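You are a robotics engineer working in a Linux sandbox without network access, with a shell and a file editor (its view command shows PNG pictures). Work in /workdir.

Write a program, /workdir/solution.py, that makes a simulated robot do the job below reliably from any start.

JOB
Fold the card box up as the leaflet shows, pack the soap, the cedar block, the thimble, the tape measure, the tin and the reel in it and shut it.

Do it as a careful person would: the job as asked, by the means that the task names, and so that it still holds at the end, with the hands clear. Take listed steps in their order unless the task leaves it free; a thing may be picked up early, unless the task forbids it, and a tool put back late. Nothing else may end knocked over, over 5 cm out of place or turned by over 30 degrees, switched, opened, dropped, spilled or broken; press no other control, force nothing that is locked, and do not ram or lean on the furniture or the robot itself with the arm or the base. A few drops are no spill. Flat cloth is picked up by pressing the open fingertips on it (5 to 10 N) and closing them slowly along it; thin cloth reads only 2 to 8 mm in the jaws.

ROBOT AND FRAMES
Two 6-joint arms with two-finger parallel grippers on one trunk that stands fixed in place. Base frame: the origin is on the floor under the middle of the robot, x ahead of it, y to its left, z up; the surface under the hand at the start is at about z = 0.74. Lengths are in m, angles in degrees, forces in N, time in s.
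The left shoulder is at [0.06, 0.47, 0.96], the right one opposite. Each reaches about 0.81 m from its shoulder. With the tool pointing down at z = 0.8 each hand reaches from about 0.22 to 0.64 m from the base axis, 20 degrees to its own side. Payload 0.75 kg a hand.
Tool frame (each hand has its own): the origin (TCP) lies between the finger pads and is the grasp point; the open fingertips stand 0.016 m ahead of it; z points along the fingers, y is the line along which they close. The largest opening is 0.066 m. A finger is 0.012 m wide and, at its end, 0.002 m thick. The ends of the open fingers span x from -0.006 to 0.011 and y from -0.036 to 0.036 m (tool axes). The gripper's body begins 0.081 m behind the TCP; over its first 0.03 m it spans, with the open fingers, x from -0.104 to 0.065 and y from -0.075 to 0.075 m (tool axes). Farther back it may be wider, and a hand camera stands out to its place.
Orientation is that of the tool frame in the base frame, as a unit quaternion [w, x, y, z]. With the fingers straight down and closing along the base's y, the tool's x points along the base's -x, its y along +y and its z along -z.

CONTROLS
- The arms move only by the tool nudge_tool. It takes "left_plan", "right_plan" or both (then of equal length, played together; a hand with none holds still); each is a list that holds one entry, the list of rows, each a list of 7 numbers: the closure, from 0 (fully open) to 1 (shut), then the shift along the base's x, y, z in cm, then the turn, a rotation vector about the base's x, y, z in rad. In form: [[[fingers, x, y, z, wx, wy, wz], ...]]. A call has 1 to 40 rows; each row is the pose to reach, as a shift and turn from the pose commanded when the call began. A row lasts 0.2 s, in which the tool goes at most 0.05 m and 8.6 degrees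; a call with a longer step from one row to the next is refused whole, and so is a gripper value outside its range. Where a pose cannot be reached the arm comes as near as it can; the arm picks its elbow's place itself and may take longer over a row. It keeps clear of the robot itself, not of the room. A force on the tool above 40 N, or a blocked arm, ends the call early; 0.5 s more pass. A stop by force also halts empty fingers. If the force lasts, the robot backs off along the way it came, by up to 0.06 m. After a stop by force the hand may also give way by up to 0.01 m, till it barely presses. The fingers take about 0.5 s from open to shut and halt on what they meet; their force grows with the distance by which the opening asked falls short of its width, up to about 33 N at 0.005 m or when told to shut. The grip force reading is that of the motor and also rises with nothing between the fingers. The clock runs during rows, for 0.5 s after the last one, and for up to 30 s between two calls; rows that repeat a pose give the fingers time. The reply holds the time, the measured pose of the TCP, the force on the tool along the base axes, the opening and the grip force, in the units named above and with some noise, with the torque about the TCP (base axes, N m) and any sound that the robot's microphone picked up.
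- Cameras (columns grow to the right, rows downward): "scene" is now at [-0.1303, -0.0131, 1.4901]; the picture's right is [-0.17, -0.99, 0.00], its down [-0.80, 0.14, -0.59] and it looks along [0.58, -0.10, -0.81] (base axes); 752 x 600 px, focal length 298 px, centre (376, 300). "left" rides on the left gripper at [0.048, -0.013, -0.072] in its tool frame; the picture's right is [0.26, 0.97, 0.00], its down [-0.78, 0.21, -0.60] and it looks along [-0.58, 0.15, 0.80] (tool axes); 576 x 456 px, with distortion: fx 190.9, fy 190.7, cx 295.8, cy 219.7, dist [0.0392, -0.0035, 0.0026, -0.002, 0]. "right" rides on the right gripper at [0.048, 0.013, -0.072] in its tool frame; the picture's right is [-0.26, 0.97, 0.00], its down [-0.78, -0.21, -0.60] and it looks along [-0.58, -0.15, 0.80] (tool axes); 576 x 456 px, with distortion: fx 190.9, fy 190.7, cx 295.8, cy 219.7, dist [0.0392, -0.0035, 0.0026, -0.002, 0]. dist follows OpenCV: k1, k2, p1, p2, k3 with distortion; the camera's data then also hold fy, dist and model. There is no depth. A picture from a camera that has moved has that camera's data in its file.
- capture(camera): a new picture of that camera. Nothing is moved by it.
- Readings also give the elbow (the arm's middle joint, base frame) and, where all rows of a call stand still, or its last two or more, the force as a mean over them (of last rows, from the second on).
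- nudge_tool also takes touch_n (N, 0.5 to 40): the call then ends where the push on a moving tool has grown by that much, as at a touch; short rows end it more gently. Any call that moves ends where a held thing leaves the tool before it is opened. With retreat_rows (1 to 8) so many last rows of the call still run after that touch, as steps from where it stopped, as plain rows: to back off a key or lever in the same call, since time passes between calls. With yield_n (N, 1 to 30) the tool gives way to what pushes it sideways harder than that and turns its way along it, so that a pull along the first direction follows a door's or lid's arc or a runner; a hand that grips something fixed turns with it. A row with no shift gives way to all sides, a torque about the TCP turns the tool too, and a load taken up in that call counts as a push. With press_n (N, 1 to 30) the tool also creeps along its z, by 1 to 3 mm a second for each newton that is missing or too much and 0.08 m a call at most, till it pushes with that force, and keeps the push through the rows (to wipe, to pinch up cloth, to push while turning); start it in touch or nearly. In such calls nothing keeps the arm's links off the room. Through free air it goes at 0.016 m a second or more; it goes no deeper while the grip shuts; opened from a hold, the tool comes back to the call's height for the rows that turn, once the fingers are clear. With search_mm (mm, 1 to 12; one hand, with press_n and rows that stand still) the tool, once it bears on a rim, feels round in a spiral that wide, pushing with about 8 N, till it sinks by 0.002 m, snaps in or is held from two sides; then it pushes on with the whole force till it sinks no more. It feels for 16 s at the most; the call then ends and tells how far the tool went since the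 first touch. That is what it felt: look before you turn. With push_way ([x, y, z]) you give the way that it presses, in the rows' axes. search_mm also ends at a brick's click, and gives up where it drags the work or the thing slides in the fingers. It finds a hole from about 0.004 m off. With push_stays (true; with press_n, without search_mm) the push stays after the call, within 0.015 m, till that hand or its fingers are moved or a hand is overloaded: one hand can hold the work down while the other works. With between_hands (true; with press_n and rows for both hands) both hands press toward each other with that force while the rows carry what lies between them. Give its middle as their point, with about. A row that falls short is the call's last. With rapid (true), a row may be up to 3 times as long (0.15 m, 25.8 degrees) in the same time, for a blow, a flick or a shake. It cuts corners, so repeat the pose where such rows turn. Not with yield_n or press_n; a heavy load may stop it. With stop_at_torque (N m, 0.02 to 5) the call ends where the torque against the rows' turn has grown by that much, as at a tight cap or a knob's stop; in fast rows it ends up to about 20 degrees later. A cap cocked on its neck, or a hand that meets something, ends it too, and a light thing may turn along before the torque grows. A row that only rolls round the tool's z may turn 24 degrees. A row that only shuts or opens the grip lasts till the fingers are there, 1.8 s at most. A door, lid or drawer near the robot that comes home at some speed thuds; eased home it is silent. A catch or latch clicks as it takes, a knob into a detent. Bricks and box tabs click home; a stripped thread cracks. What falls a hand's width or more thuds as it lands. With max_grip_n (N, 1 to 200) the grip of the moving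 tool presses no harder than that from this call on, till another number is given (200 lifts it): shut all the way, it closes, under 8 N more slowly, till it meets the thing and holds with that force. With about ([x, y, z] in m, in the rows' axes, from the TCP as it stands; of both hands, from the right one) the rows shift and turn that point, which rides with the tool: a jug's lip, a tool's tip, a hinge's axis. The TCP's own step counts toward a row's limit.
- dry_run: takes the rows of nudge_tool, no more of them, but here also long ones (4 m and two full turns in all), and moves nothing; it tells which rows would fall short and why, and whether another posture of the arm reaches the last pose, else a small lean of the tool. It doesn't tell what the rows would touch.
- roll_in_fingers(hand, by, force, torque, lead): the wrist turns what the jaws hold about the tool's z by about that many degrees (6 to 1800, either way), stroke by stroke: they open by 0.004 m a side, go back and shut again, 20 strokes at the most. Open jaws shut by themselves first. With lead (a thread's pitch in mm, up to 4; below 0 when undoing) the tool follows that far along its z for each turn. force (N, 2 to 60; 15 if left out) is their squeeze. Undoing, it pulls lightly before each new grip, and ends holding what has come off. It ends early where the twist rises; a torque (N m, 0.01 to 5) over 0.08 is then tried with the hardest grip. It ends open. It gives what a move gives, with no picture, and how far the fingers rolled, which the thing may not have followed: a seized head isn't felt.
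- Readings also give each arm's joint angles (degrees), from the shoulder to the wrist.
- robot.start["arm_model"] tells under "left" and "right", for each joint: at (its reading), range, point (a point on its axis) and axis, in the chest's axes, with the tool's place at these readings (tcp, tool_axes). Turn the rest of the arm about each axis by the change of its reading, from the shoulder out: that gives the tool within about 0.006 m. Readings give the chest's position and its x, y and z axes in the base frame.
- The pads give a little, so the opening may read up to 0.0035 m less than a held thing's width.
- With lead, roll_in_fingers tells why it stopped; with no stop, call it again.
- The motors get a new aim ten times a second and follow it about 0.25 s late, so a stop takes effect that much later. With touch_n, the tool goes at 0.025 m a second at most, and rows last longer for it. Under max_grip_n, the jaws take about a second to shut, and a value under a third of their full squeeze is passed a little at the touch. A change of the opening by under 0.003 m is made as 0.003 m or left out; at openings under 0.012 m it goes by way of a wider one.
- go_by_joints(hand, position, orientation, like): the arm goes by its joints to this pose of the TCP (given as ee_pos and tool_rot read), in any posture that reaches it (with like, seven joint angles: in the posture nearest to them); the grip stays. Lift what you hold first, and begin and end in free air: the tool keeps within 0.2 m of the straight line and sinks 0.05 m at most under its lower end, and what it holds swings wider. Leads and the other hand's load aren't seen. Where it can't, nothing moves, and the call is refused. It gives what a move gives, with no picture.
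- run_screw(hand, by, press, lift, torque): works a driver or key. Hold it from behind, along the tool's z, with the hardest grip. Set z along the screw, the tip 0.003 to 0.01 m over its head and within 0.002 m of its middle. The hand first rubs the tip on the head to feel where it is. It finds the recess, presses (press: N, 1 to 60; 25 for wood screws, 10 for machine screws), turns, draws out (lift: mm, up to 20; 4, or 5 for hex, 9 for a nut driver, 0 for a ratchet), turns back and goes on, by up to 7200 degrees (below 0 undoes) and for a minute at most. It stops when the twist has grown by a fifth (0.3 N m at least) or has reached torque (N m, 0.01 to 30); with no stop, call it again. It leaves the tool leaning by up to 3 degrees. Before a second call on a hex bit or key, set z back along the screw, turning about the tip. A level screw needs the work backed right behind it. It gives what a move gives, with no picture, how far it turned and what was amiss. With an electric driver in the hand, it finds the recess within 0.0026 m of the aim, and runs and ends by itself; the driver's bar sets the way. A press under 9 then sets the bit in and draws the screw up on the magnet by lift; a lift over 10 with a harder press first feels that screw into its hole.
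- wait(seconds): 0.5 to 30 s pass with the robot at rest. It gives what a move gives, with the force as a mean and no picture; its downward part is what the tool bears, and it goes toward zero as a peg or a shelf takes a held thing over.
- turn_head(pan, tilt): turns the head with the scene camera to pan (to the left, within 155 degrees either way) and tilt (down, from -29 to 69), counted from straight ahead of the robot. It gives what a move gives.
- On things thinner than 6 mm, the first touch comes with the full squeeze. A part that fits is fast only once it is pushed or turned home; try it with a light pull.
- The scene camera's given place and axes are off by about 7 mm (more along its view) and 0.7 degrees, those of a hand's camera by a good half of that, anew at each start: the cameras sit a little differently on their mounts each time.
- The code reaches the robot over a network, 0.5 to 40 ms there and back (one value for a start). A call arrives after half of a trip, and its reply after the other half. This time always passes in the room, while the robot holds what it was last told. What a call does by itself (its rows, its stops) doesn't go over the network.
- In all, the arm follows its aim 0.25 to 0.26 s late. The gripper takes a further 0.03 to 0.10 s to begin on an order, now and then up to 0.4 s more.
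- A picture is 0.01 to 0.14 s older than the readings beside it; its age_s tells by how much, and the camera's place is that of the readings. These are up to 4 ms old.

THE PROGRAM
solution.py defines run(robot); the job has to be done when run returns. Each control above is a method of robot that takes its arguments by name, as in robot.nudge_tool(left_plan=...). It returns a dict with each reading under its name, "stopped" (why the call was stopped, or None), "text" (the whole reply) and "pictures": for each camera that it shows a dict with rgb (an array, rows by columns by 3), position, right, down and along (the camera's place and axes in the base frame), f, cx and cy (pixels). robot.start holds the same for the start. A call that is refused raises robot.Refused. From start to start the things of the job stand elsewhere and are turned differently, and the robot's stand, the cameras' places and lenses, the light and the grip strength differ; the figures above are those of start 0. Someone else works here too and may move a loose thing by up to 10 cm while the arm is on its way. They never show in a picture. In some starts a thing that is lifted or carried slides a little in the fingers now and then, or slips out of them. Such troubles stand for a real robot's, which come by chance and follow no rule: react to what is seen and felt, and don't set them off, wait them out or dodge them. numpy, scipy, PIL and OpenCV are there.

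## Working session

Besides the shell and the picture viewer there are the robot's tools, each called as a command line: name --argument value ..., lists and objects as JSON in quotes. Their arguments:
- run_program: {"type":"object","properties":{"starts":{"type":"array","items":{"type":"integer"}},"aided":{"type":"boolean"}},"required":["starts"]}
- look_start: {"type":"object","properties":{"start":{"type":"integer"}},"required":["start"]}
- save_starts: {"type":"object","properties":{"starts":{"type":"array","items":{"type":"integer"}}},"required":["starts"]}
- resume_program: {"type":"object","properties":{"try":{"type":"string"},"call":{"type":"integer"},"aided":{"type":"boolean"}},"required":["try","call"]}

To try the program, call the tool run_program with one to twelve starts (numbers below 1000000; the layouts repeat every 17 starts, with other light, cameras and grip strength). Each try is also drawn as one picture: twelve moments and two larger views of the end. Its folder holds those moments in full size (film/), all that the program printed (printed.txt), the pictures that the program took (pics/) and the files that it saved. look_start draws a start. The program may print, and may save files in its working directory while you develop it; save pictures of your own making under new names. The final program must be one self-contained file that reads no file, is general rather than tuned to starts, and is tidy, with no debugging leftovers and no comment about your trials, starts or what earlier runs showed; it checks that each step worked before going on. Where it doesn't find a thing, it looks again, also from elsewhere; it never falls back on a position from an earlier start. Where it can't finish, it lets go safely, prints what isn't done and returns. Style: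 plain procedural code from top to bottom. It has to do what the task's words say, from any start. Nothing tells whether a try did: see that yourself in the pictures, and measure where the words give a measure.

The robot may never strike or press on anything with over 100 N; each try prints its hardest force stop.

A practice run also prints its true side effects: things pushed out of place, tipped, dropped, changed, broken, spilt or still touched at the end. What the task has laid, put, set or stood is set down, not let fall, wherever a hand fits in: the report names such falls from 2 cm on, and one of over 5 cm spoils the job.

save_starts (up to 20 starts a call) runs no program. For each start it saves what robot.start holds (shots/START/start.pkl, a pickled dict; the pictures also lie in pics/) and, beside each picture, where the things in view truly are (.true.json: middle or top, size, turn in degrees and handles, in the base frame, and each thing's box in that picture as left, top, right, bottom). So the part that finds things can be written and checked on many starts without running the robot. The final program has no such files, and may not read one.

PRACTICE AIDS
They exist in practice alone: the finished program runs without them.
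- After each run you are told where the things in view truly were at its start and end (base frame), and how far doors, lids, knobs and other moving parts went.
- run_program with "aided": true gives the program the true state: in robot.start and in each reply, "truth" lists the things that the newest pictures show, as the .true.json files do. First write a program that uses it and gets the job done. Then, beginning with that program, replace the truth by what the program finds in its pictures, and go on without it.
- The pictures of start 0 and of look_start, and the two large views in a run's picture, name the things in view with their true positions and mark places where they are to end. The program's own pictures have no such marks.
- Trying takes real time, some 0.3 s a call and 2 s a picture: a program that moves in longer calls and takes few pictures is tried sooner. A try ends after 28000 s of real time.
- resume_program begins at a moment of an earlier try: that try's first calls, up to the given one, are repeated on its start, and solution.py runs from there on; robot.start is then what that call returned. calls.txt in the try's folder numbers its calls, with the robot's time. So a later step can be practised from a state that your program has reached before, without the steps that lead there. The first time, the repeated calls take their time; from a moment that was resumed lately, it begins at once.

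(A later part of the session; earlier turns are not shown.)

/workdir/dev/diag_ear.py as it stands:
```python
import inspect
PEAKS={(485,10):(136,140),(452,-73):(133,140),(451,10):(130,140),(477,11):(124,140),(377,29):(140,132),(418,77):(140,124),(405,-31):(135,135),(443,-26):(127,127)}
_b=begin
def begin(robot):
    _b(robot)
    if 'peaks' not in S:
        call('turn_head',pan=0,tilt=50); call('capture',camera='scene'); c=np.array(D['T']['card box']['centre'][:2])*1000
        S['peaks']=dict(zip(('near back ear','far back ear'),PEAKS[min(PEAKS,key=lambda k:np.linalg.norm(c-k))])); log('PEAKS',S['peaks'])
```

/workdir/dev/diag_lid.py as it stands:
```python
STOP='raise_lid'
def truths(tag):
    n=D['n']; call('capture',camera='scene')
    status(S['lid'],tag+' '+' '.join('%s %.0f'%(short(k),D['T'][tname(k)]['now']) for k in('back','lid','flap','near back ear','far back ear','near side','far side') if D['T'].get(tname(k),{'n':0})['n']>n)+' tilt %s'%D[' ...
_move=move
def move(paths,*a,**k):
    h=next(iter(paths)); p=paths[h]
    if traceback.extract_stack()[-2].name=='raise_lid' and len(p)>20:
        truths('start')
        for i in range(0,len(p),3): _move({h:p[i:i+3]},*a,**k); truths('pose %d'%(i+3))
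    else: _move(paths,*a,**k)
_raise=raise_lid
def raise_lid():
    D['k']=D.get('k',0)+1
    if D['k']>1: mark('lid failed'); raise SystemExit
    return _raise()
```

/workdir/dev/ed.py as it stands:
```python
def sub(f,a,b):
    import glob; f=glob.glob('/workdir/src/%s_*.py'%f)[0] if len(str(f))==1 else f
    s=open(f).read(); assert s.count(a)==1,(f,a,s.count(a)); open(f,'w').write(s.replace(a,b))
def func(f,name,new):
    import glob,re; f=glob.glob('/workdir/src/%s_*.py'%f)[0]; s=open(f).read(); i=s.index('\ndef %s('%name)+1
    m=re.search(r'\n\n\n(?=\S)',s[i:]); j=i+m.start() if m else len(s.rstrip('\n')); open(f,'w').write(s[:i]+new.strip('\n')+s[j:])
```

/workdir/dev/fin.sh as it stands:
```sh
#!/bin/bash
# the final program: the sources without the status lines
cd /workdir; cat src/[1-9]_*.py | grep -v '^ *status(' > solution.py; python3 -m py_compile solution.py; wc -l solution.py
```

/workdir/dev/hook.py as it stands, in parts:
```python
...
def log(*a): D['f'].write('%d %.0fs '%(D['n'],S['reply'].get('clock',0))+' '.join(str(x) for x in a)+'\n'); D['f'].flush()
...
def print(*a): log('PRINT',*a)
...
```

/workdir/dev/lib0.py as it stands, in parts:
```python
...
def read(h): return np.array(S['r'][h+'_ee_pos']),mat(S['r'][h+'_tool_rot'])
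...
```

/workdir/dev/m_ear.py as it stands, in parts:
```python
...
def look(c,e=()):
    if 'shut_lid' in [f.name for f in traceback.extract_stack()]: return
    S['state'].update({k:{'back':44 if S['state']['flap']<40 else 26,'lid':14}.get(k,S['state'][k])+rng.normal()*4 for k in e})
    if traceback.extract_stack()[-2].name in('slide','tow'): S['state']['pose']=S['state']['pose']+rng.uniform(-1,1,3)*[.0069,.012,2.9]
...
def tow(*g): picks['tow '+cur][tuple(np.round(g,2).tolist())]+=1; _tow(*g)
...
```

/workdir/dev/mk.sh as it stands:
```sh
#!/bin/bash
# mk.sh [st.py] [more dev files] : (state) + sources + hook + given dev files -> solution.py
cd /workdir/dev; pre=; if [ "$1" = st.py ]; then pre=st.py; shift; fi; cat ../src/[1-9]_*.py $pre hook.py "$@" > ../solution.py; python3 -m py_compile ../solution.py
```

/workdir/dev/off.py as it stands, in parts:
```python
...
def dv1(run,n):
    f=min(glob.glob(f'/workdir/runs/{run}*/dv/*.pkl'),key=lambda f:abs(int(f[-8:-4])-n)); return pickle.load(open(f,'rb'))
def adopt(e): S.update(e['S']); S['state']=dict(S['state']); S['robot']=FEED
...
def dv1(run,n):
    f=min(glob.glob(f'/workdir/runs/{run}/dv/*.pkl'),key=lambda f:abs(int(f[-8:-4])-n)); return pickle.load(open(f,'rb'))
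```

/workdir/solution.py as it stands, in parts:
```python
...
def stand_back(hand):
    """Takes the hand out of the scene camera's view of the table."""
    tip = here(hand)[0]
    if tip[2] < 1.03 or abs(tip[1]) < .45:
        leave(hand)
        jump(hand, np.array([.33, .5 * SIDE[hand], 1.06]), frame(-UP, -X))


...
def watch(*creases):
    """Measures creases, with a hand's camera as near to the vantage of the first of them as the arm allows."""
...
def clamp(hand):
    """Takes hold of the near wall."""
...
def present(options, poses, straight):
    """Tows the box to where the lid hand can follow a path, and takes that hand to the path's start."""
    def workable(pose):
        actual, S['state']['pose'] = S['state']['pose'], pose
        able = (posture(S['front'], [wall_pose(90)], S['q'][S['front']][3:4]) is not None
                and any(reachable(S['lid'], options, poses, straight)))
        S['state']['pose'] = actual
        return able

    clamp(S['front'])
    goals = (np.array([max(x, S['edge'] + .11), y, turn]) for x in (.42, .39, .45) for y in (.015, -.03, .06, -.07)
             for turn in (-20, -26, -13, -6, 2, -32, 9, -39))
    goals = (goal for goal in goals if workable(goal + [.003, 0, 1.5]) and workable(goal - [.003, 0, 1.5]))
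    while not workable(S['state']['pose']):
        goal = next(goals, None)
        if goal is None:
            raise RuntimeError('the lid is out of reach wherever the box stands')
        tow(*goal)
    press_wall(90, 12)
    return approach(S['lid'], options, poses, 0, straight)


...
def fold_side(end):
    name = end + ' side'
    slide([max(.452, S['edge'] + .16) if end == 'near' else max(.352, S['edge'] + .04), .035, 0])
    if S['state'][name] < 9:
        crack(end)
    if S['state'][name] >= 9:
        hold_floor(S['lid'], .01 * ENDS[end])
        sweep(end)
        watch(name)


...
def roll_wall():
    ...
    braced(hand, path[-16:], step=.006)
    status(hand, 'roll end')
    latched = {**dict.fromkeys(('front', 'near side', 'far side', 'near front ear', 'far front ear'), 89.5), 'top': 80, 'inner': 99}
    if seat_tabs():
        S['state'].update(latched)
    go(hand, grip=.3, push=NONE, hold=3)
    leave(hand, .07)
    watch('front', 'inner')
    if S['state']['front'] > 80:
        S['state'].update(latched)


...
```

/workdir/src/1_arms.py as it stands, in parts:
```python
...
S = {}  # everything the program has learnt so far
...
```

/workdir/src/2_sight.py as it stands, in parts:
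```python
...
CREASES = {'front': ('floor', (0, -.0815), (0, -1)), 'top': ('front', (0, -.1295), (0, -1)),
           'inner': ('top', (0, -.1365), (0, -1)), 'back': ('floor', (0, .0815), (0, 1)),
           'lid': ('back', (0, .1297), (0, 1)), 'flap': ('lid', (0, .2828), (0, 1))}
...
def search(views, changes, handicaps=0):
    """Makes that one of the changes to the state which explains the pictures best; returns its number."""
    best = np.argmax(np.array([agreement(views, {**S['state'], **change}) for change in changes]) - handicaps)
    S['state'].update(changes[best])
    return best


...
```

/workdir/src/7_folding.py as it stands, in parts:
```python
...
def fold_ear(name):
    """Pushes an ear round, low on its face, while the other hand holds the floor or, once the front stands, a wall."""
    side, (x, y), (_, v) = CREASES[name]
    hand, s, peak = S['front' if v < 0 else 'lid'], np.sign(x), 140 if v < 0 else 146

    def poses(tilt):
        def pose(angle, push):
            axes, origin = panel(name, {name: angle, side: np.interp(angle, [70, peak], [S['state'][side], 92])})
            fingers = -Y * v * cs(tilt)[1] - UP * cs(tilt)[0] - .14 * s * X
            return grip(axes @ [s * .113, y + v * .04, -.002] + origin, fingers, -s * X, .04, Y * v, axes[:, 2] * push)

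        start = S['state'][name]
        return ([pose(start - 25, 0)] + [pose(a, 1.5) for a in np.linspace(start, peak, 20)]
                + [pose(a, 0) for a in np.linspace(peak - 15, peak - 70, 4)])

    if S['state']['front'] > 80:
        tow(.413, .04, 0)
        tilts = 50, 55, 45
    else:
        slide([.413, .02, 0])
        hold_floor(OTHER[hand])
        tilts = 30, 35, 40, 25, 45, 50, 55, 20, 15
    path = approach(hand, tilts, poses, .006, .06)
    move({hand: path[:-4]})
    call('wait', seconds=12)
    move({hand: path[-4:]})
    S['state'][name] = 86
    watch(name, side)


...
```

```bash
cd /workdir && cat > dev/t.py <<'E'
exec(open('/workdir/dev/off.py').read())
import copy,re
class F2:
    class Refused(Exception): pass
    def capture(s,camera): return dict(text='',pictures={camera:s.p[camera]})
for run in sorted(glob.glob('/workdir/runs/12[12]_start*')):
    run=run.split('/')[-1]; L=open(f'/workdir/runs/{run}/log.txt').read().split('\n'); o=[]
    for i,l in enumerate(L):
        m=re.search(r'MARK fold_ear (\w+ back ear)',l)
        if m:
            n=int(l.split()[0]); name=m.group(1); r=[]
            for prior in (82,86,91):
                a,b=dv1(run,n-1),dv1(run,n); adopt(a); f=F2(); f.p={a['cam']:a['pic'],b['cam']:b['pic']}; S['robot']=f; S['reply']=b['r']
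                S['state'][CREASES[name][0]]=float(re.search(r'S \d+\((\d+)',L[i-1]).group(1)); S['state'][name]=prior; look([b['cam']],[name]); r.append('%.0f'%S['state'][name])
            o.append(L[i-1].split()[-2]+' '+L[i-1].split()[-1]+' -> '+' '.join(r))
    print(run,' | '.join(o))
E
python3 dev/t.py
```

```text
121_start246 nBE 92(88) -> 91 91 91 | fBE 89? -> 88 88 90
121_start261 nBE 89(87) -> 88 88 88 | fBE 87? -> 86 86 86
121_start263 nBE 89(85) -> 89 89 89 | fBE 90? -> 89 89 90
122_start259 nBE 79(78) -> 78 79 79 | fBE 87(87) -> 88 88 89
122_start261 nBE 85(85) -> 86 86 86 | fBE 86? -> 86 86 90
122_start262 nBE 82(80) -> 82 82 82 | fBE 90? -> 89 90 91
122_start263 nBE 87(84) -> 87 87 87 | fBE 90? -> 89 90 91
122_start265 nBE 88(86) -> 88 88 89 | fBE 85? -> 82 85 85
122_start266 nBE 79(78) -> 79 79 79 | fBE 82(80) -> 82 82 82
122_start267 nBE 89(86) -> 90 90 90 | fBE 78(76) -> 80 80 80
122_start270 nBE 86(84) -> 86 86 86 | fBE 89? -> 85 85 89
```

```bash
cd /workdir && python3 - <<'E'
exec(open('dev/ed.py').read())
sub(8,'''    clamp(S['front'])
    stand_back(S['lid'])
    look([], [name])
    if S['state'][name] < 83 and''','''    watch(name)
    if S['state'][name] < 86 and''')
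E
python3 - <<'E'
s=open('/workdir/dev/diag_ear.py').read()
s=s.replace('(485,10):(136,140)','(485,10):(146,146)').replace('(377,29):(140,132)','(377,29):(128,128)')
open('/workdir/dev/diag_ear.py','w').write(s)
E
dev/mk.sh diag_lid.py diag_ear.py; sed -i "s/np.sign(x), 140 if v < 0 else 146$/np.sign(x), 140 if v < 0 else S['peaks'].pop(name, 146)/" solution.py; grep -c "peaks'\].pop" solution.py; python3 -m py_compile solution.py
```

```text
1
```

run_program --starts '[263,259,265,267,266]' --aided true

```text
start 263: the program ran to its end; ended at 728 s after 485 calls; force stops 0; side effects: none; picture: runs/123_start263/film.png
truly, at the start (base frame, m): card box middle [0.485, 0.01, 0.741], turned 166.0 degrees; soap middle [0.415, 0.371, 0.75], turned 84.0 degrees; card box inside top [0.485, 0.008, 0.743], turned 166.0 degrees; cedar block middle [0.584, -0.458, 0.749], turned -83.0 degrees; thimble middle [0.526, -0.419, 0.751], turned 63.0 degrees; tape measure middle [0.623, -0.27, 0.748], turned 33.0 degrees; tin middle [0.345, 0.281, 0.749], turned 76.0 degrees; reel middle [0.516, 0.268, 0.752], turned 68.0 degrees; card box right lid wing middle [0.328, -0.167, 0.741], turned to 0.0 degrees (shut 90.0, open 0.0); card box lid middle [0.436, -0.19, 0.741], turned to 0.0 degrees (shut 90.0, open 0.0); card box right front ear middle [0.394, 0.143, 0.741], turned to -0.0 degrees (shut 90.0, open 0.0); card box lid flap middle [0.413, -0.284, 0.741], turned to 0.0 degrees (shut 90.0, open 0.0); card box right side middle [0.368, 0.039, 0.741], turned to 0.0 degrees (shut 90.0, open 0.0); card box right back ear middle [0.343, -0.063, 0.741], turned to 0.0 degrees (shut 90.0, open 0.0); card box back wall middle [0.46, -0.093, 0.741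], turned to -0.0 degrees (shut 90.0, open 0.0); card box left lid wing middle [0.542, -0.22, 0.741], turned to 0.0 degrees (shut 90.0, open 0.0)
truly, at the end (base frame, m): card box middle [0.407, 0.093, 0.741], turned -179.0 degrees; soap middle [0.415, 0.371, 0.75], turned 84.0 degrees; card box inside top [0.407, 0.092, 0.743], turned -179.0 degrees; cedar block middle [0.584, -0.458, 0.749], turned -83.0 degrees; thimble middle [0.526, -0.419, 0.751], turned 63.0 degrees; tape measure middle [0.45, -0.397, 0.748], turned 33.0 degrees; tin middle [0.327, 0.405, 0.749], turned 76.0 degrees; reel middle [0.522, 0.405, 0.752], turned 68.0 degrees; card box lid flap middle [0.411, -0.121, 0.917], turned to 1.4 degrees (shut 90.0, open 0.0); card box wall top middle [0.406, 0.172, 0.79], turned to 80.6 degrees (shut 90.0, open 0.0)
truly, parts that move: card box right lid wing turns from 90 (shut) to 0 (open) degrees: 0 at the start, 0 to 0.3 on the way, 0.3 at the end; card box lid turns from 90 (shut) to 0 (open) degrees: 0 at the start, -0.4 to 28.8 on the way, 12.4 at the end; card box right front ear turns from 90 (shut) to 0 (open) degrees: -0 at the start, -0 to 144.2 on the way, 89.6 at the end; card box lid flap turns from 90 (shut) to 0 (open) degrees: 0 at the start, 0 to 2.3 on the way, 1.4 at the end; card box right side turns from 90 (shut) to 0 (open) degrees: 0 at the start, 0 to 131.8 on the way, 89.7 at the end; card box right back ear turns from 90 (shut) to 0 (open) degrees: 0 at the start, 0 to 148.8 on the way, 88.7 at the end; card box back wall turns from 90 (shut) to 0 (open) degrees: -0 at the start, -1.4 to 44.4 on the way, 43 at the end; card box left lid wing turns from 90 (shut) to 0 (open) degrees: 0 at the start, 0 to 0.1 on the way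, 0.1 at the end

start 259: the program ran to its end; ended at 784 s after 510 calls; force stops 0; side effects: none; picture: runs/123_start259/film.png
truly, at the start (base frame, m): card box middle [0.477, 0.011, 0.741], turned 175.0 degrees; soap middle [0.321, 0.267, 0.75], turned -178.0 degrees; card box inside top [0.477, 0.01, 0.743], turned 175.0 degrees; cedar block middle [0.607, -0.363, 0.749], turned 130.0 degrees; thimble middle [0.281, -0.293, 0.751], turned -144.0 degrees; tape measure middle [0.32, -0.374, 0.748], turned -85.0 degrees; tin middle [0.627, 0.255, 0.749], turned -8.0 degrees; reel middle [0.524, 0.27, 0.752], turned 6.0 degrees; card box right lid wing middle [0.35, -0.188, 0.741], turned to 0.0 degrees (shut 90.0, open 0.0); card box right back ear middle [0.349, -0.084, 0.741], turned to 0.0 degrees (shut 90.0, open 0.0); card box right side middle [0.357, 0.021, 0.741], turned to 0.0 degrees (shut 90.0, open 0.0); card box right front ear middle [0.366, 0.128, 0.741], turned to -0.0 degrees (shut 90.0, open 0.0); card box lid middle [0.461, -0.194, 0.741], turned to 0.0 degrees (shut 90.0, open 0.0); card box back wall middle [0.469, -0.094, 0.741], turned to -0.0 degrees (shut 90.0, open 0.0); card box lid flap middle [0.453, -0.29, 0.741], turned to 0.0 degrees (shut 90.0, open 0.0); card box front wall middle [0.486, 0.117, 0.741], turned to -0.0 degrees (shut 90.0, open 0.0)
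truly, at the end (base frame, m): card box middle [0.411, 0.093, 0.741], turned -179.0 degrees; soap middle [0.316, 0.401, 0.75], turned -179.0 degrees; card box inside top [0.411, 0.091, 0.743], turned -179.0 degrees; cedar block middle [0.603, -0.395, 0.749], turned 0.0 degrees; thimble middle [0.287, -0.447, 0.751], turned -143.0 degrees; tape measure middle [0.32, -0.374, 0.748], turned -85.0 degrees; tin middle [0.612, 0.403, 0.749], turned -9.0 degrees; reel middle [0.523, 0.403, 0.752], turned 7.0 degrees; card box lid flap middle [0.416, -0.117, 0.92], turned to 1.4 degrees (shut 90.0, open 0.0); card box wall top middle [0.409, 0.171, 0.79], turned to 79.1 degrees (shut 90.0, open 0.0)
truly, parts that move: card box right lid wing turns from 90 (shut) to 0 (open) degrees: 0 at the start, 0 to 0.6 on the way, 0.6 at the end; card box right back ear turns from 90 (shut) to 0 (open) degrees: 0 at the start, 0 to 158.4 on the way, 94.7 at the end; card box right side turns from 90 (shut) to 0 (open) degrees: 0 at the start, 0 to 130.9 on the way, 90 at the end; card box right front ear turns from 90 (shut) to 0 (open) degrees: -0 at the start, -0 to 144.9 on the way, 89.6 at the end; card box lid turns from 90 (shut) to 0 (open) degrees: 0 at the start, -0.4 to 28.5 on the way, 12.7 at the end; card box back wall turns from 90 (shut) to 0 (open) degrees: -0 at the start, -0.6 to 44.3 on the way, 44.3 at the end; card box lid flap turns from 90 (shut) to 0 (open) degrees: 0 at the start, 0 to 2.3 on the way, 1.4 at the end; card box front wall turns from 90 (shut) to 0 (open) degrees: -0 at the start, -0 to 91.4 on the way, 89.5 at the end

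start 265: the program ran to its end; ended at 816 s after 532 calls; force stops 0; side effects: none; picture: runs/123_start265/film.png
truly, at the start (base frame, m): card box middle [0.377, 0.029, 0.741], turned -161.0 degrees; soap middle [0.286, 0.288, 0.75], turned -114.0 degrees; card box inside top [0.378, 0.028, 0.743], turned -161.0 degrees; cedar block middle [0.33, -0.474, 0.749], turned -122.0 degrees; thimble middle [0.622, -0.394, 0.751], turned -58.0 degrees; tape measure middle [0.553, -0.45, 0.748], turned 109.0 degrees; tin middle [0.426, 0.294, 0.749], turned -119.0 degrees; reel middle [0.64, 0.367, 0.752], turned 127.0 degrees; card box right lid wing middle [0.343, -0.205, 0.741], turned to 0.0 degrees (shut 90.0, open 0.0); card box lid middle [0.446, -0.165, 0.741], turned to 0.0 degrees (shut 90.0, open 0.0); card box right back ear middle [0.299, -0.11, 0.741], turned to 0.0 degrees (shut 90.0, open 0.0); card box lid flap middle [0.478, -0.256, 0.741], turned to 0.0 degrees (shut 90.0, open 0.0); card box back wall middle [0.413, -0.071, 0.741], turned to -0.0 degrees (shut 90.0, open 0.0); card box left lid wing middle [0.551, -0.132, 0.741], turned to 0.0 degrees (shut 90.0, open 0.0); card box right front ear middle [0.228, 0.091, 0.741], turned to -0.0 degrees (shut 90.0, open 0.0); card box front wall middle [0.342, 0.129, 0.741], turned to -0.0 degrees (shut 90.0, open 0.0)
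truly, at the end (base frame, m): card box middle [0.411, 0.087, 0.741], turned 179.0 degrees; soap middle [0.29, 0.401, 0.75], turned 179.0 degrees; card box inside top [0.411, 0.085, 0.743], turned 179.0 degrees; cedar block middle [0.33, -0.474, 0.749], turned -122.0 degrees; thimble middle [0.622, -0.394, 0.751], turned -58.0 degrees; tape measure middle [0.553, -0.45, 0.748], turned 109.0 degrees; tin middle [0.426, 0.4, 0.749], turned -118.0 degrees; reel middle [0.64, 0.367, 0.752], turned 127.0 degrees; card box lid flap middle [0.408, -0.122, 0.92], turned to 1.4 degrees (shut 90.0, open 0.0); card box wall top middle [0.412, 0.165, 0.79], turned to 79.2 degrees (shut 90.0, open 0.0)
truly, parts that move: card box right lid wing turns from 90 (shut) to 0 (open) degrees: 0 at the start, 0 to 0.7 on the way, 0.7 at the end; card box lid turns from 90 (shut) to 0 (open) degrees: 0 at the start, -0.4 to 28.5 on the way, 12.7 at the end; card box right back ear turns from 90 (shut) to 0 (open) degrees: 0 at the start, 0 to 159.4 on the way, 95.3 at the end; card box lid flap turns from 90 (shut) to 0 (open) degrees: 0 at the start, 0 to 2.3 on the way, 1.4 at the end; card box back wall turns from 90 (shut) to 0 (open) degrees: -0 at the start, -0.7 to 44.5 on the way, 44.4 at the end; card box left lid wing turns from 90 (shut) to 0 (open) degrees: 0 at the start, 0 to 0.1 on the way, 0.1 at the end; card box right front ear turns from 90 (shut) to 0 (open) degrees: -0 at the start, -0 to 147.3 on the way, 89.6 at the end; card box front wall turns from 90 (shut) to 0 (open) degrees: -0 at the start, -0 to 91.4 on the way, 89.5 at the end

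start 267: the program ran to its end; ended at 763 s after 495 calls; force stops 0; side effects: none; picture: runs/123_start267/film.png
truly, at the start (base frame, m): card box middle [0.418, 0.077, 0.741], turned 178.0 degrees; soap middle [0.365, 0.345, 0.75], turned -33.0 degrees; card box inside top [0.418, 0.076, 0.743], turned 178.0 degrees; cedar block middle [0.568, -0.324, 0.749], turned -159.0 degrees; thimble middle [0.623, -0.189, 0.751], turned -9.0 degrees; tape measure middle [0.492, -0.322, 0.748], turned -178.0 degrees; tin middle [0.344, 0.424, 0.749], turned -173.0 degrees; reel middle [0.628, 0.406, 0.752], turned 113.0 degrees; card box inner wall middle [0.423, 0.237, 0.741], turned to 0.0 degrees (shut 90.0, open 0.0); card box right lid wing middle [0.302, -0.129, 0.741], turned to 0.0 degrees (shut 90.0, open 0.0); card box wall top middle [0.422, 0.21, 0.741], turned to -0.0 degrees (shut 90.0, open 0.0); card box lid middle [0.412, -0.129, 0.741], turned to 0.0 degrees (shut 90.0, open 0.0); card box right back ear middle [0.295, -0.024, 0.741], turned to 0.0 degrees (shut 90.0, open 0.0); card box front wall middle [0.421, 0.183, 0.741], turned to -0.0 degrees (shut 90.0, open 0.0); card box back wall middle [0.415, -0.028, 0.741], turned to -0.0 degrees (shut 90.0, open 0.0); card box right front ear middle [0.301, 0.188, 0.741], turned to -0.0 degrees (shut 90.0, open 0.0)
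truly, at the end (base frame, m): card box middle [0.41, 0.086, 0.741], turned -178.0 degrees; soap middle [0.417, 0.401, 0.75], turned 180.0 degrees; card box inside top [0.41, 0.084, 0.743], turned -178.0 degrees; cedar block middle [0.57, -0.401, 0.749], turned -1.0 degrees; thimble middle [0.616, -0.48, 0.751], turned -9.0 degrees; tape measure middle [0.481, -0.403, 0.748], turned -178.0 degrees; tin middle [0.344, 0.424, 0.749], turned -173.0 degrees; reel middle [0.628, 0.406, 0.752], turned 113.0 degrees; card box lid flap middle [0.416, -0.123, 0.921], turned to 1.4 degrees (shut 90.0, open 0.0); drum head middle [0.418, -0.755, 0.749], turned -90.0 degrees; card box wall top middle [0.408, 0.164, 0.79], turned to 80.0 degrees (shut 90.0, open 0.0)
truly, parts that move: card box inner wall turns from 90 (shut) to 0 (open) degrees: 0 at the start, -2.4 to 110.1 on the way, 99 at the end; card box right lid wing turns from 90 (shut) to 0 (open) degrees: 0 at the start, 0 to 0.5 on the way, 0.5 at the end; card box wall top turns from 90 (shut) to 0 (open) degrees: -0 at the start, -0 to 98.4 on the way, 80 at the end; card box lid turns from 90 (shut) to 0 (open) degrees: 0 at the start, -0.4 to 29.4 on the way, 13.2 at the end; card box right back ear turns from 90 (shut) to 0 (open) degrees: 0 at the start, 0 to 145.3 on the way, 86.5 at the end; card box front wall turns from 90 (shut) to 0 (open) degrees: -0 at the start, -0 to 91.4 on the way, 89.5 at the end; card box back wall turns from 90 (shut) to 0 (open) degrees: -0 at the start, -1.4 to 44.4 on the way, 44.2 at the end; card box right front ear turns from 90 (shut) to 0 (open) degrees: -0 at the start, -0 to 146.1 on the way, 89.6 at the end

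start 266: the program ran to its end; ended at 815 s after 535 calls; force stops 0; side effects: none; picture: runs/123_start266/film.png
truly, at the start (base frame, m): card box middle [0.443, -0.026, 0.741], turned -3.0 degrees; soap middle [0.574, 0.424, 0.75], turned 90.0 degrees; card box inside top [0.443, -0.025, 0.743], turned -3.0 degrees; cedar block middle [0.349, -0.341, 0.749], turned 111.0 degrees; thimble middle [0.63, -0.059, 0.751], turned -50.0 degrees; tape measure middle [0.63, -0.293, 0.748], turned -177.0 degrees; tin middle [0.736, 0.34, 0.749], turned 35.0 degrees; reel middle [0.529, 0.333, 0.752], turned -7.0 degrees; card box left lid wing middle [0.345, 0.189, 0.741], turned to 0.0 degrees (shut 90.0, open 0.0); card box left back ear middle [0.329, 0.086, 0.741], turned to 0.0 degrees (shut 90.0, open 0.0); card box left front ear middle [0.316, -0.126, 0.741], turned to -0.0 degrees (shut 90.0, open 0.0); card box lid middle [0.455, 0.18, 0.741], turned to 0.0 degrees (shut 90.0, open 0.0); card box back wall middle [0.449, 0.079, 0.741], turned to -0.0 degrees (shut 90.0, open 0.0); card box left side middle [0.322, -0.019, 0.741], turned to 0.0 degrees (shut 90.0, open 0.0); card box lid flap middle [0.46, 0.276, 0.741], turned to 0.0 degrees (shut 90.0, open 0.0); card box front wall middle [0.436, -0.132, 0.741], turned to -0.0 degrees (shut 90.0, open 0.0)
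truly, at the end (base frame, m): card box middle [0.417, -0.092, 0.741], turned 1.0 degrees; soap middle [0.574, 0.424, 0.75], turned 90.0 degrees; card box inside top [0.417, -0.09, 0.743], turned 1.0 degrees; cedar block middle [0.344, -0.402, 0.749], turned 180.0 degrees; thimble middle [0.618, -0.478, 0.751], turned -15.0 degrees; tape measure middle [0.63, -0.399, 0.748], turned 149.0 degrees; tin middle [0.736, 0.34, 0.749], turned 35.0 degrees; reel middle [0.475, 0.403, 0.752], turned -7.0 degrees; card box lid flap middle [0.415, 0.12, 0.918], turned to 1.4 degrees (shut 90.0, open 0.0); card box wall top middle [0.418, -0.17, 0.79], turned to 80.8 degrees (shut 90.0, open 0.0)
truly, parts that move: card box left lid wing turns from 90 (shut) to 0 (open) degrees: 0 at the start, 0 to 0.4 on the way, 0.4 at the end; card box left back ear turns from 90 (shut) to 0 (open) degrees: 0 at the start, 0 to 165.6 on the way, 99 at the end; card box left front ear turns from 90 (shut) to 0 (open) degrees: -0 at the start, -0 to 144.9 on the way, 89.6 at the end; card box lid turns from 90 (shut) to 0 (open) degrees: 0 at the start, -0.4 to 27.9 on the way, 12.3 at the end; card box back wall turns from 90 (shut) to 0 (open) degrees: -0 at the start, -1.3 to 44.4 on the way, 43.9 at the end; card box left side turns from 90 (shut) to 0 (open) degrees: 0 at the start, 0 to 129.3 on the way, 89.8 at the end; card box lid flap turns from 90 (shut) to 0 (open) degrees: 0 at the start, 0 to 2.3 on the way, 1.4 at the end; card box front wall turns from 90 (shut) to 0 (open) degrees: -0 at the start, -0 to 91.4 on the way, 89.5 at the end
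```

```bash
cd /workdir; for s in 263 259 265 267 266; do echo == $s; f=runs/123_start$s/log.txt; grep PEAKS $f; grep -B1 "MARK fold_ear .* back" $f | grep look | cut -d'|' -f2; sed -n '/MARK roll_wall/,$p' $f | grep -E "BE [0-9]+[(?]|start|pose (15|27) |back [0-9-]+[(?]|MARK|chose fold|PRINT [a-z]|!|REFUSED" | sed 's/tilt . [rl] tip.*//' | cut -c1-150; done
```

```text
== 263
2 1s PEAKS {'near back ear': 146, 'far back ear': 146}
 nS 68(69) nBE 92(89)
 fS 74(71) fBE 91?
397 609s MARK roll_wall
404 619s look r 0.99 0.425 0.021 -1.7 err 9 -2 0.3 | nBE 88(87)
404 619s MARK check_ear near back ear
408 621s look r 0.98 0.425 0.021 -1.6 err 9 -2 0.4 | fBE 85(88)
420 636s    chose fold_ear 50
435 665s look r 0.98 0.416 0.046 1.5 err 9 -3 -0.5 | fS 92? fBE 92(93)
435 665s MARK check_ear far back ear
449 680s    start lid 2 flap 0 nBE 87 nS 90 
459 685s    pose 15 lid 14 flap 2 nBE 87 nS 90 
467 690s    pose 27 lid 12 flap 2 nBE 88 nS 90 
480 715s look r 0.92 0.416 0.091 1.0 err 9 -2 -0.0 | back 42(44) lid 16?
480 715s MARK raise_lid
== 259
2 1s PEAKS {'near back ear': 124, 'far back ear': 140}
 nS 73(73) nBE 79(78)
 fS 78(73) fBE 88(86)
424 662s MARK roll_wall
431 672s look r 0.98 0.426 0.022 -2.2 err 3 -2 -0.2 | nBE 76(78)
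443 688s    chose fold_ear 50
456 717s look r 0.99 0.413 0.045 0.7 err 3 -3 -0.3 | nS 90(90) nBE 96(95)
456 717s MARK check_ear near back ear
460 719s look r 0.97 0.413 0.046 0.7 err 3 -2 -0.3 | fBE 88(86)
460 719s MARK check_ear far back ear
474 734s    start lid 2 flap 0 nBE 95 nS 90 
484 740s    pose 15 lid 14 flap 2 nBE 95 nS 90 
492 745s    pose 27 lid 12 flap 2 nBE 95 nS 90 
505 770s look r 0.96 0.416 0.090 1.2 err 5 -3 0.2 | back 43(44) lid 14?
505 770s MARK raise_lid
== 265
2 1s PEAKS {'near back ear': 128, 'far back ear': 128}
 nS 73(72) nBE 82(80)
 fS 78(76) fBE 81?
422 660s MARK roll_wall
429 670s look r 0.99 0.425 0.023 -1.8 err -2 3 1.2 | nBE 81(80)
443 685s    chose fold_ear 50
456 715s look r 0.96 0.412 0.043 -0.2 err -3 2 0.8 | nS 90(90) nBE 98(95)
456 715s MARK check_ear near back ear
460 717s look r 0.95 0.412 0.043 -0.2 err -3 2 0.8 | fBE 83(81)
468 724s    chose fold_ear 50
482 754s look r 0.96 0.414 0.040 0.2 err -2 1 1.2 | fS 92? fBE 94(98)
482 754s MARK check_ear far back ear
496 768s    start lid 2 flap 0 nBE 95 nS 90 
506 774s    pose 15 lid 14 flap 2 nBE 95 nS 90 
514 779s    pose 27 lid 12 flap 2 nBE 95 nS 90 
527 804s look r 0.91 0.410 0.088 -0.2 err -1 1 0.8 | back 44(44) lid 14?
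527 804s MARK raise_lid
== 267
2 1s PEAKS {'near back ear': 140, 'far back ear': 124}
 nS 69(70) nBE 89(86)
 fS 80(77) fBE 80(78)
406 645s MARK roll_wall
413 654s look r 0.97 0.426 0.015 -1.6 err -1 1 0.4 | nBE 87(86)
413 654s MARK check_ear near back ear
417 656s look r 0.96 0.427 0.015 -1.7 err -0 1 0.3 | fBE 78(78)
432 673s    chose fold_ear 50
445 701s look r 0.99 0.416 0.041 1.5 err -1 1 0.5 | fS 92? fBE 92(93)
445 701s MARK check_ear far back ear
459 716s    start lid 2 flap 0 nBE 86 nS 90 
469 721s    pose 15 lid 14 flap 2 nBE 86 nS 90 
477 726s    pose 27 lid 12 flap 2 nBE 88 nS 90 
490 751s look r 0.94 0.411 0.085 1.7 err -0 0 -0.3 | back 45(44) lid 13(13)
490 751s MARK raise_lid
== 266
2 1s PEAKS {'near back ear': 127, 'far back ear': 127}
 nS 71(72) nBE 82(80)
 fS 79(76) fBE 82(80)
426 660s MARK roll_wall
433 670s look l 0.99 0.427 0.014 -1.7 err -4 4 0.3 | nBE 76(80)
447 685s    chose fold_ear 50
460 715s look l 0.99 0.414 0.041 -0.1 err -4 2 -0.1 | nS 91(90) nBE 94(99)
460 715s MARK check_ear near back ear
464 717s look l 0.99 0.414 0.042 -0.1 err -4 3 -0.1 | nBE 94(99) fBE 80(79)
467 720s look r 0.93 0.413 0.041 0.2 err -5 1 0.2 | nBE 94(99)
468 721s    chose fold_ear 50
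472 725s look l 0.99 0.413 0.044 0.4 err -5 2 0.4 | nBE 94(99)
482 750s look l 1.00 0.414 0.046 0.9 err -4 2 -0.1 | nBE 94(99) fS 93(89) fBE 90(93)
482 750s MARK check_ear far back ear
486 754s look r 0.86 0.409 0.085 -0.3 err -5 1 0.7 | nBE 94(99)
491 758s look l 0.99 0.407 0.089 -1.0 err -5 2 0.0 | nBE 94(99)
499 767s    start lid 2 flap 0 nBE 99 nS 90 
509 772s    pose 15 lid 14 flap 2 nBE 99 nS 90 
517 777s    pose 27 lid 12 flap 2 nBE 99 nS 90 
530 801s look l 0.97 0.410 0.095 -0.2 err -3 3 -0.2 | back 45(44) lid 12(12) nBE 94(99)
530 801s MARK raise_lid
```

```bash
cd /workdir && python3 - <<'E'
exec(open('dev/ed.py').read())
sub(7,"    hand, s, peak = S['front' if v < 0 else 'lid'], np.sign(x), 140 if v < 0 else 146\n",
"    hand, s, walled = S['front' if v < 0 else 'lid'], np.sign(x), S['state']['front'] > 80\n    peak = 140 if v < 0 or walled else 146\n")
sub(7,"    if S['state']['front'] > 80:\n        tow(.413","    if walled:\n        tow(.413")
sub(8,"S['state'][name] < 86 and","S['state'][name] < 84 and")
E
python3 dev/m_ear.py 4 | grep -E "ok|Error|^[0-9]" | cut -c1-160; dev/fin.sh; cp solution.py dev/final_124.py; cp -r src dev/src_124; diff dev/final_118.py solution.py
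```

```text
0 ok; 1 ok; 2 ok; 3 ok; 4 ok; 5 ok; 6 ok; 7 ok; 8 ok; 9 ok; 10 ok; 11 ok; 12 ok; 13 ok; 14 ok; 15 ok; 16 ok; pin near {25: 34, 40: 17}
1930 solution.py
1390c1390
<     """Pushes an ear round, low on its face, while the other hand holds the floor."""
---
>     """Pushes an ear round, low on its face, while the other hand holds the floor or, once the front stands, a wall."""
1392c1392,1393
<     hand, s, peak = S['front' if v < 0 else 'lid'], np.sign(x), 140
---
>     hand, s, walled = S['front' if v < 0 else 'lid'], np.sign(x), S['state']['front'] > 80
>     peak = 140 if v < 0 or walled else 146
1404,1406c1405,1412
<     slide([.413, .02, 0])
<     hold_floor(OTHER[hand])
<     path = approach(hand, (30, 35, 40, 25, 45, 50, 55, 20, 15), poses, .006, .06)
---
>     if walled:
>         tow(.413, .04, 0)
>         tilts = 50, 55, 45
>     else:
>         slide([.413, .02, 0])
>         hold_floor(OTHER[hand])
>         tilts = 30, 35, 40, 25, 45, 50, 55, 20, 15
>     path = approach(hand, tilts, poses, .006, .06)
1513a1520,1527
> def check_ear(name):
>     """Folds a back ear once more if it has come open, since it would jam the rising back wall."""
>     watch(name)
>     if S['state'][name] < 84 and S['troubles'] < 2:
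>         fold_ear(name)
>     return True
> 
> 
1896a1911,1912
>         for end in ENDS:
>             achieve(check_ear, end + ' back ear')
```

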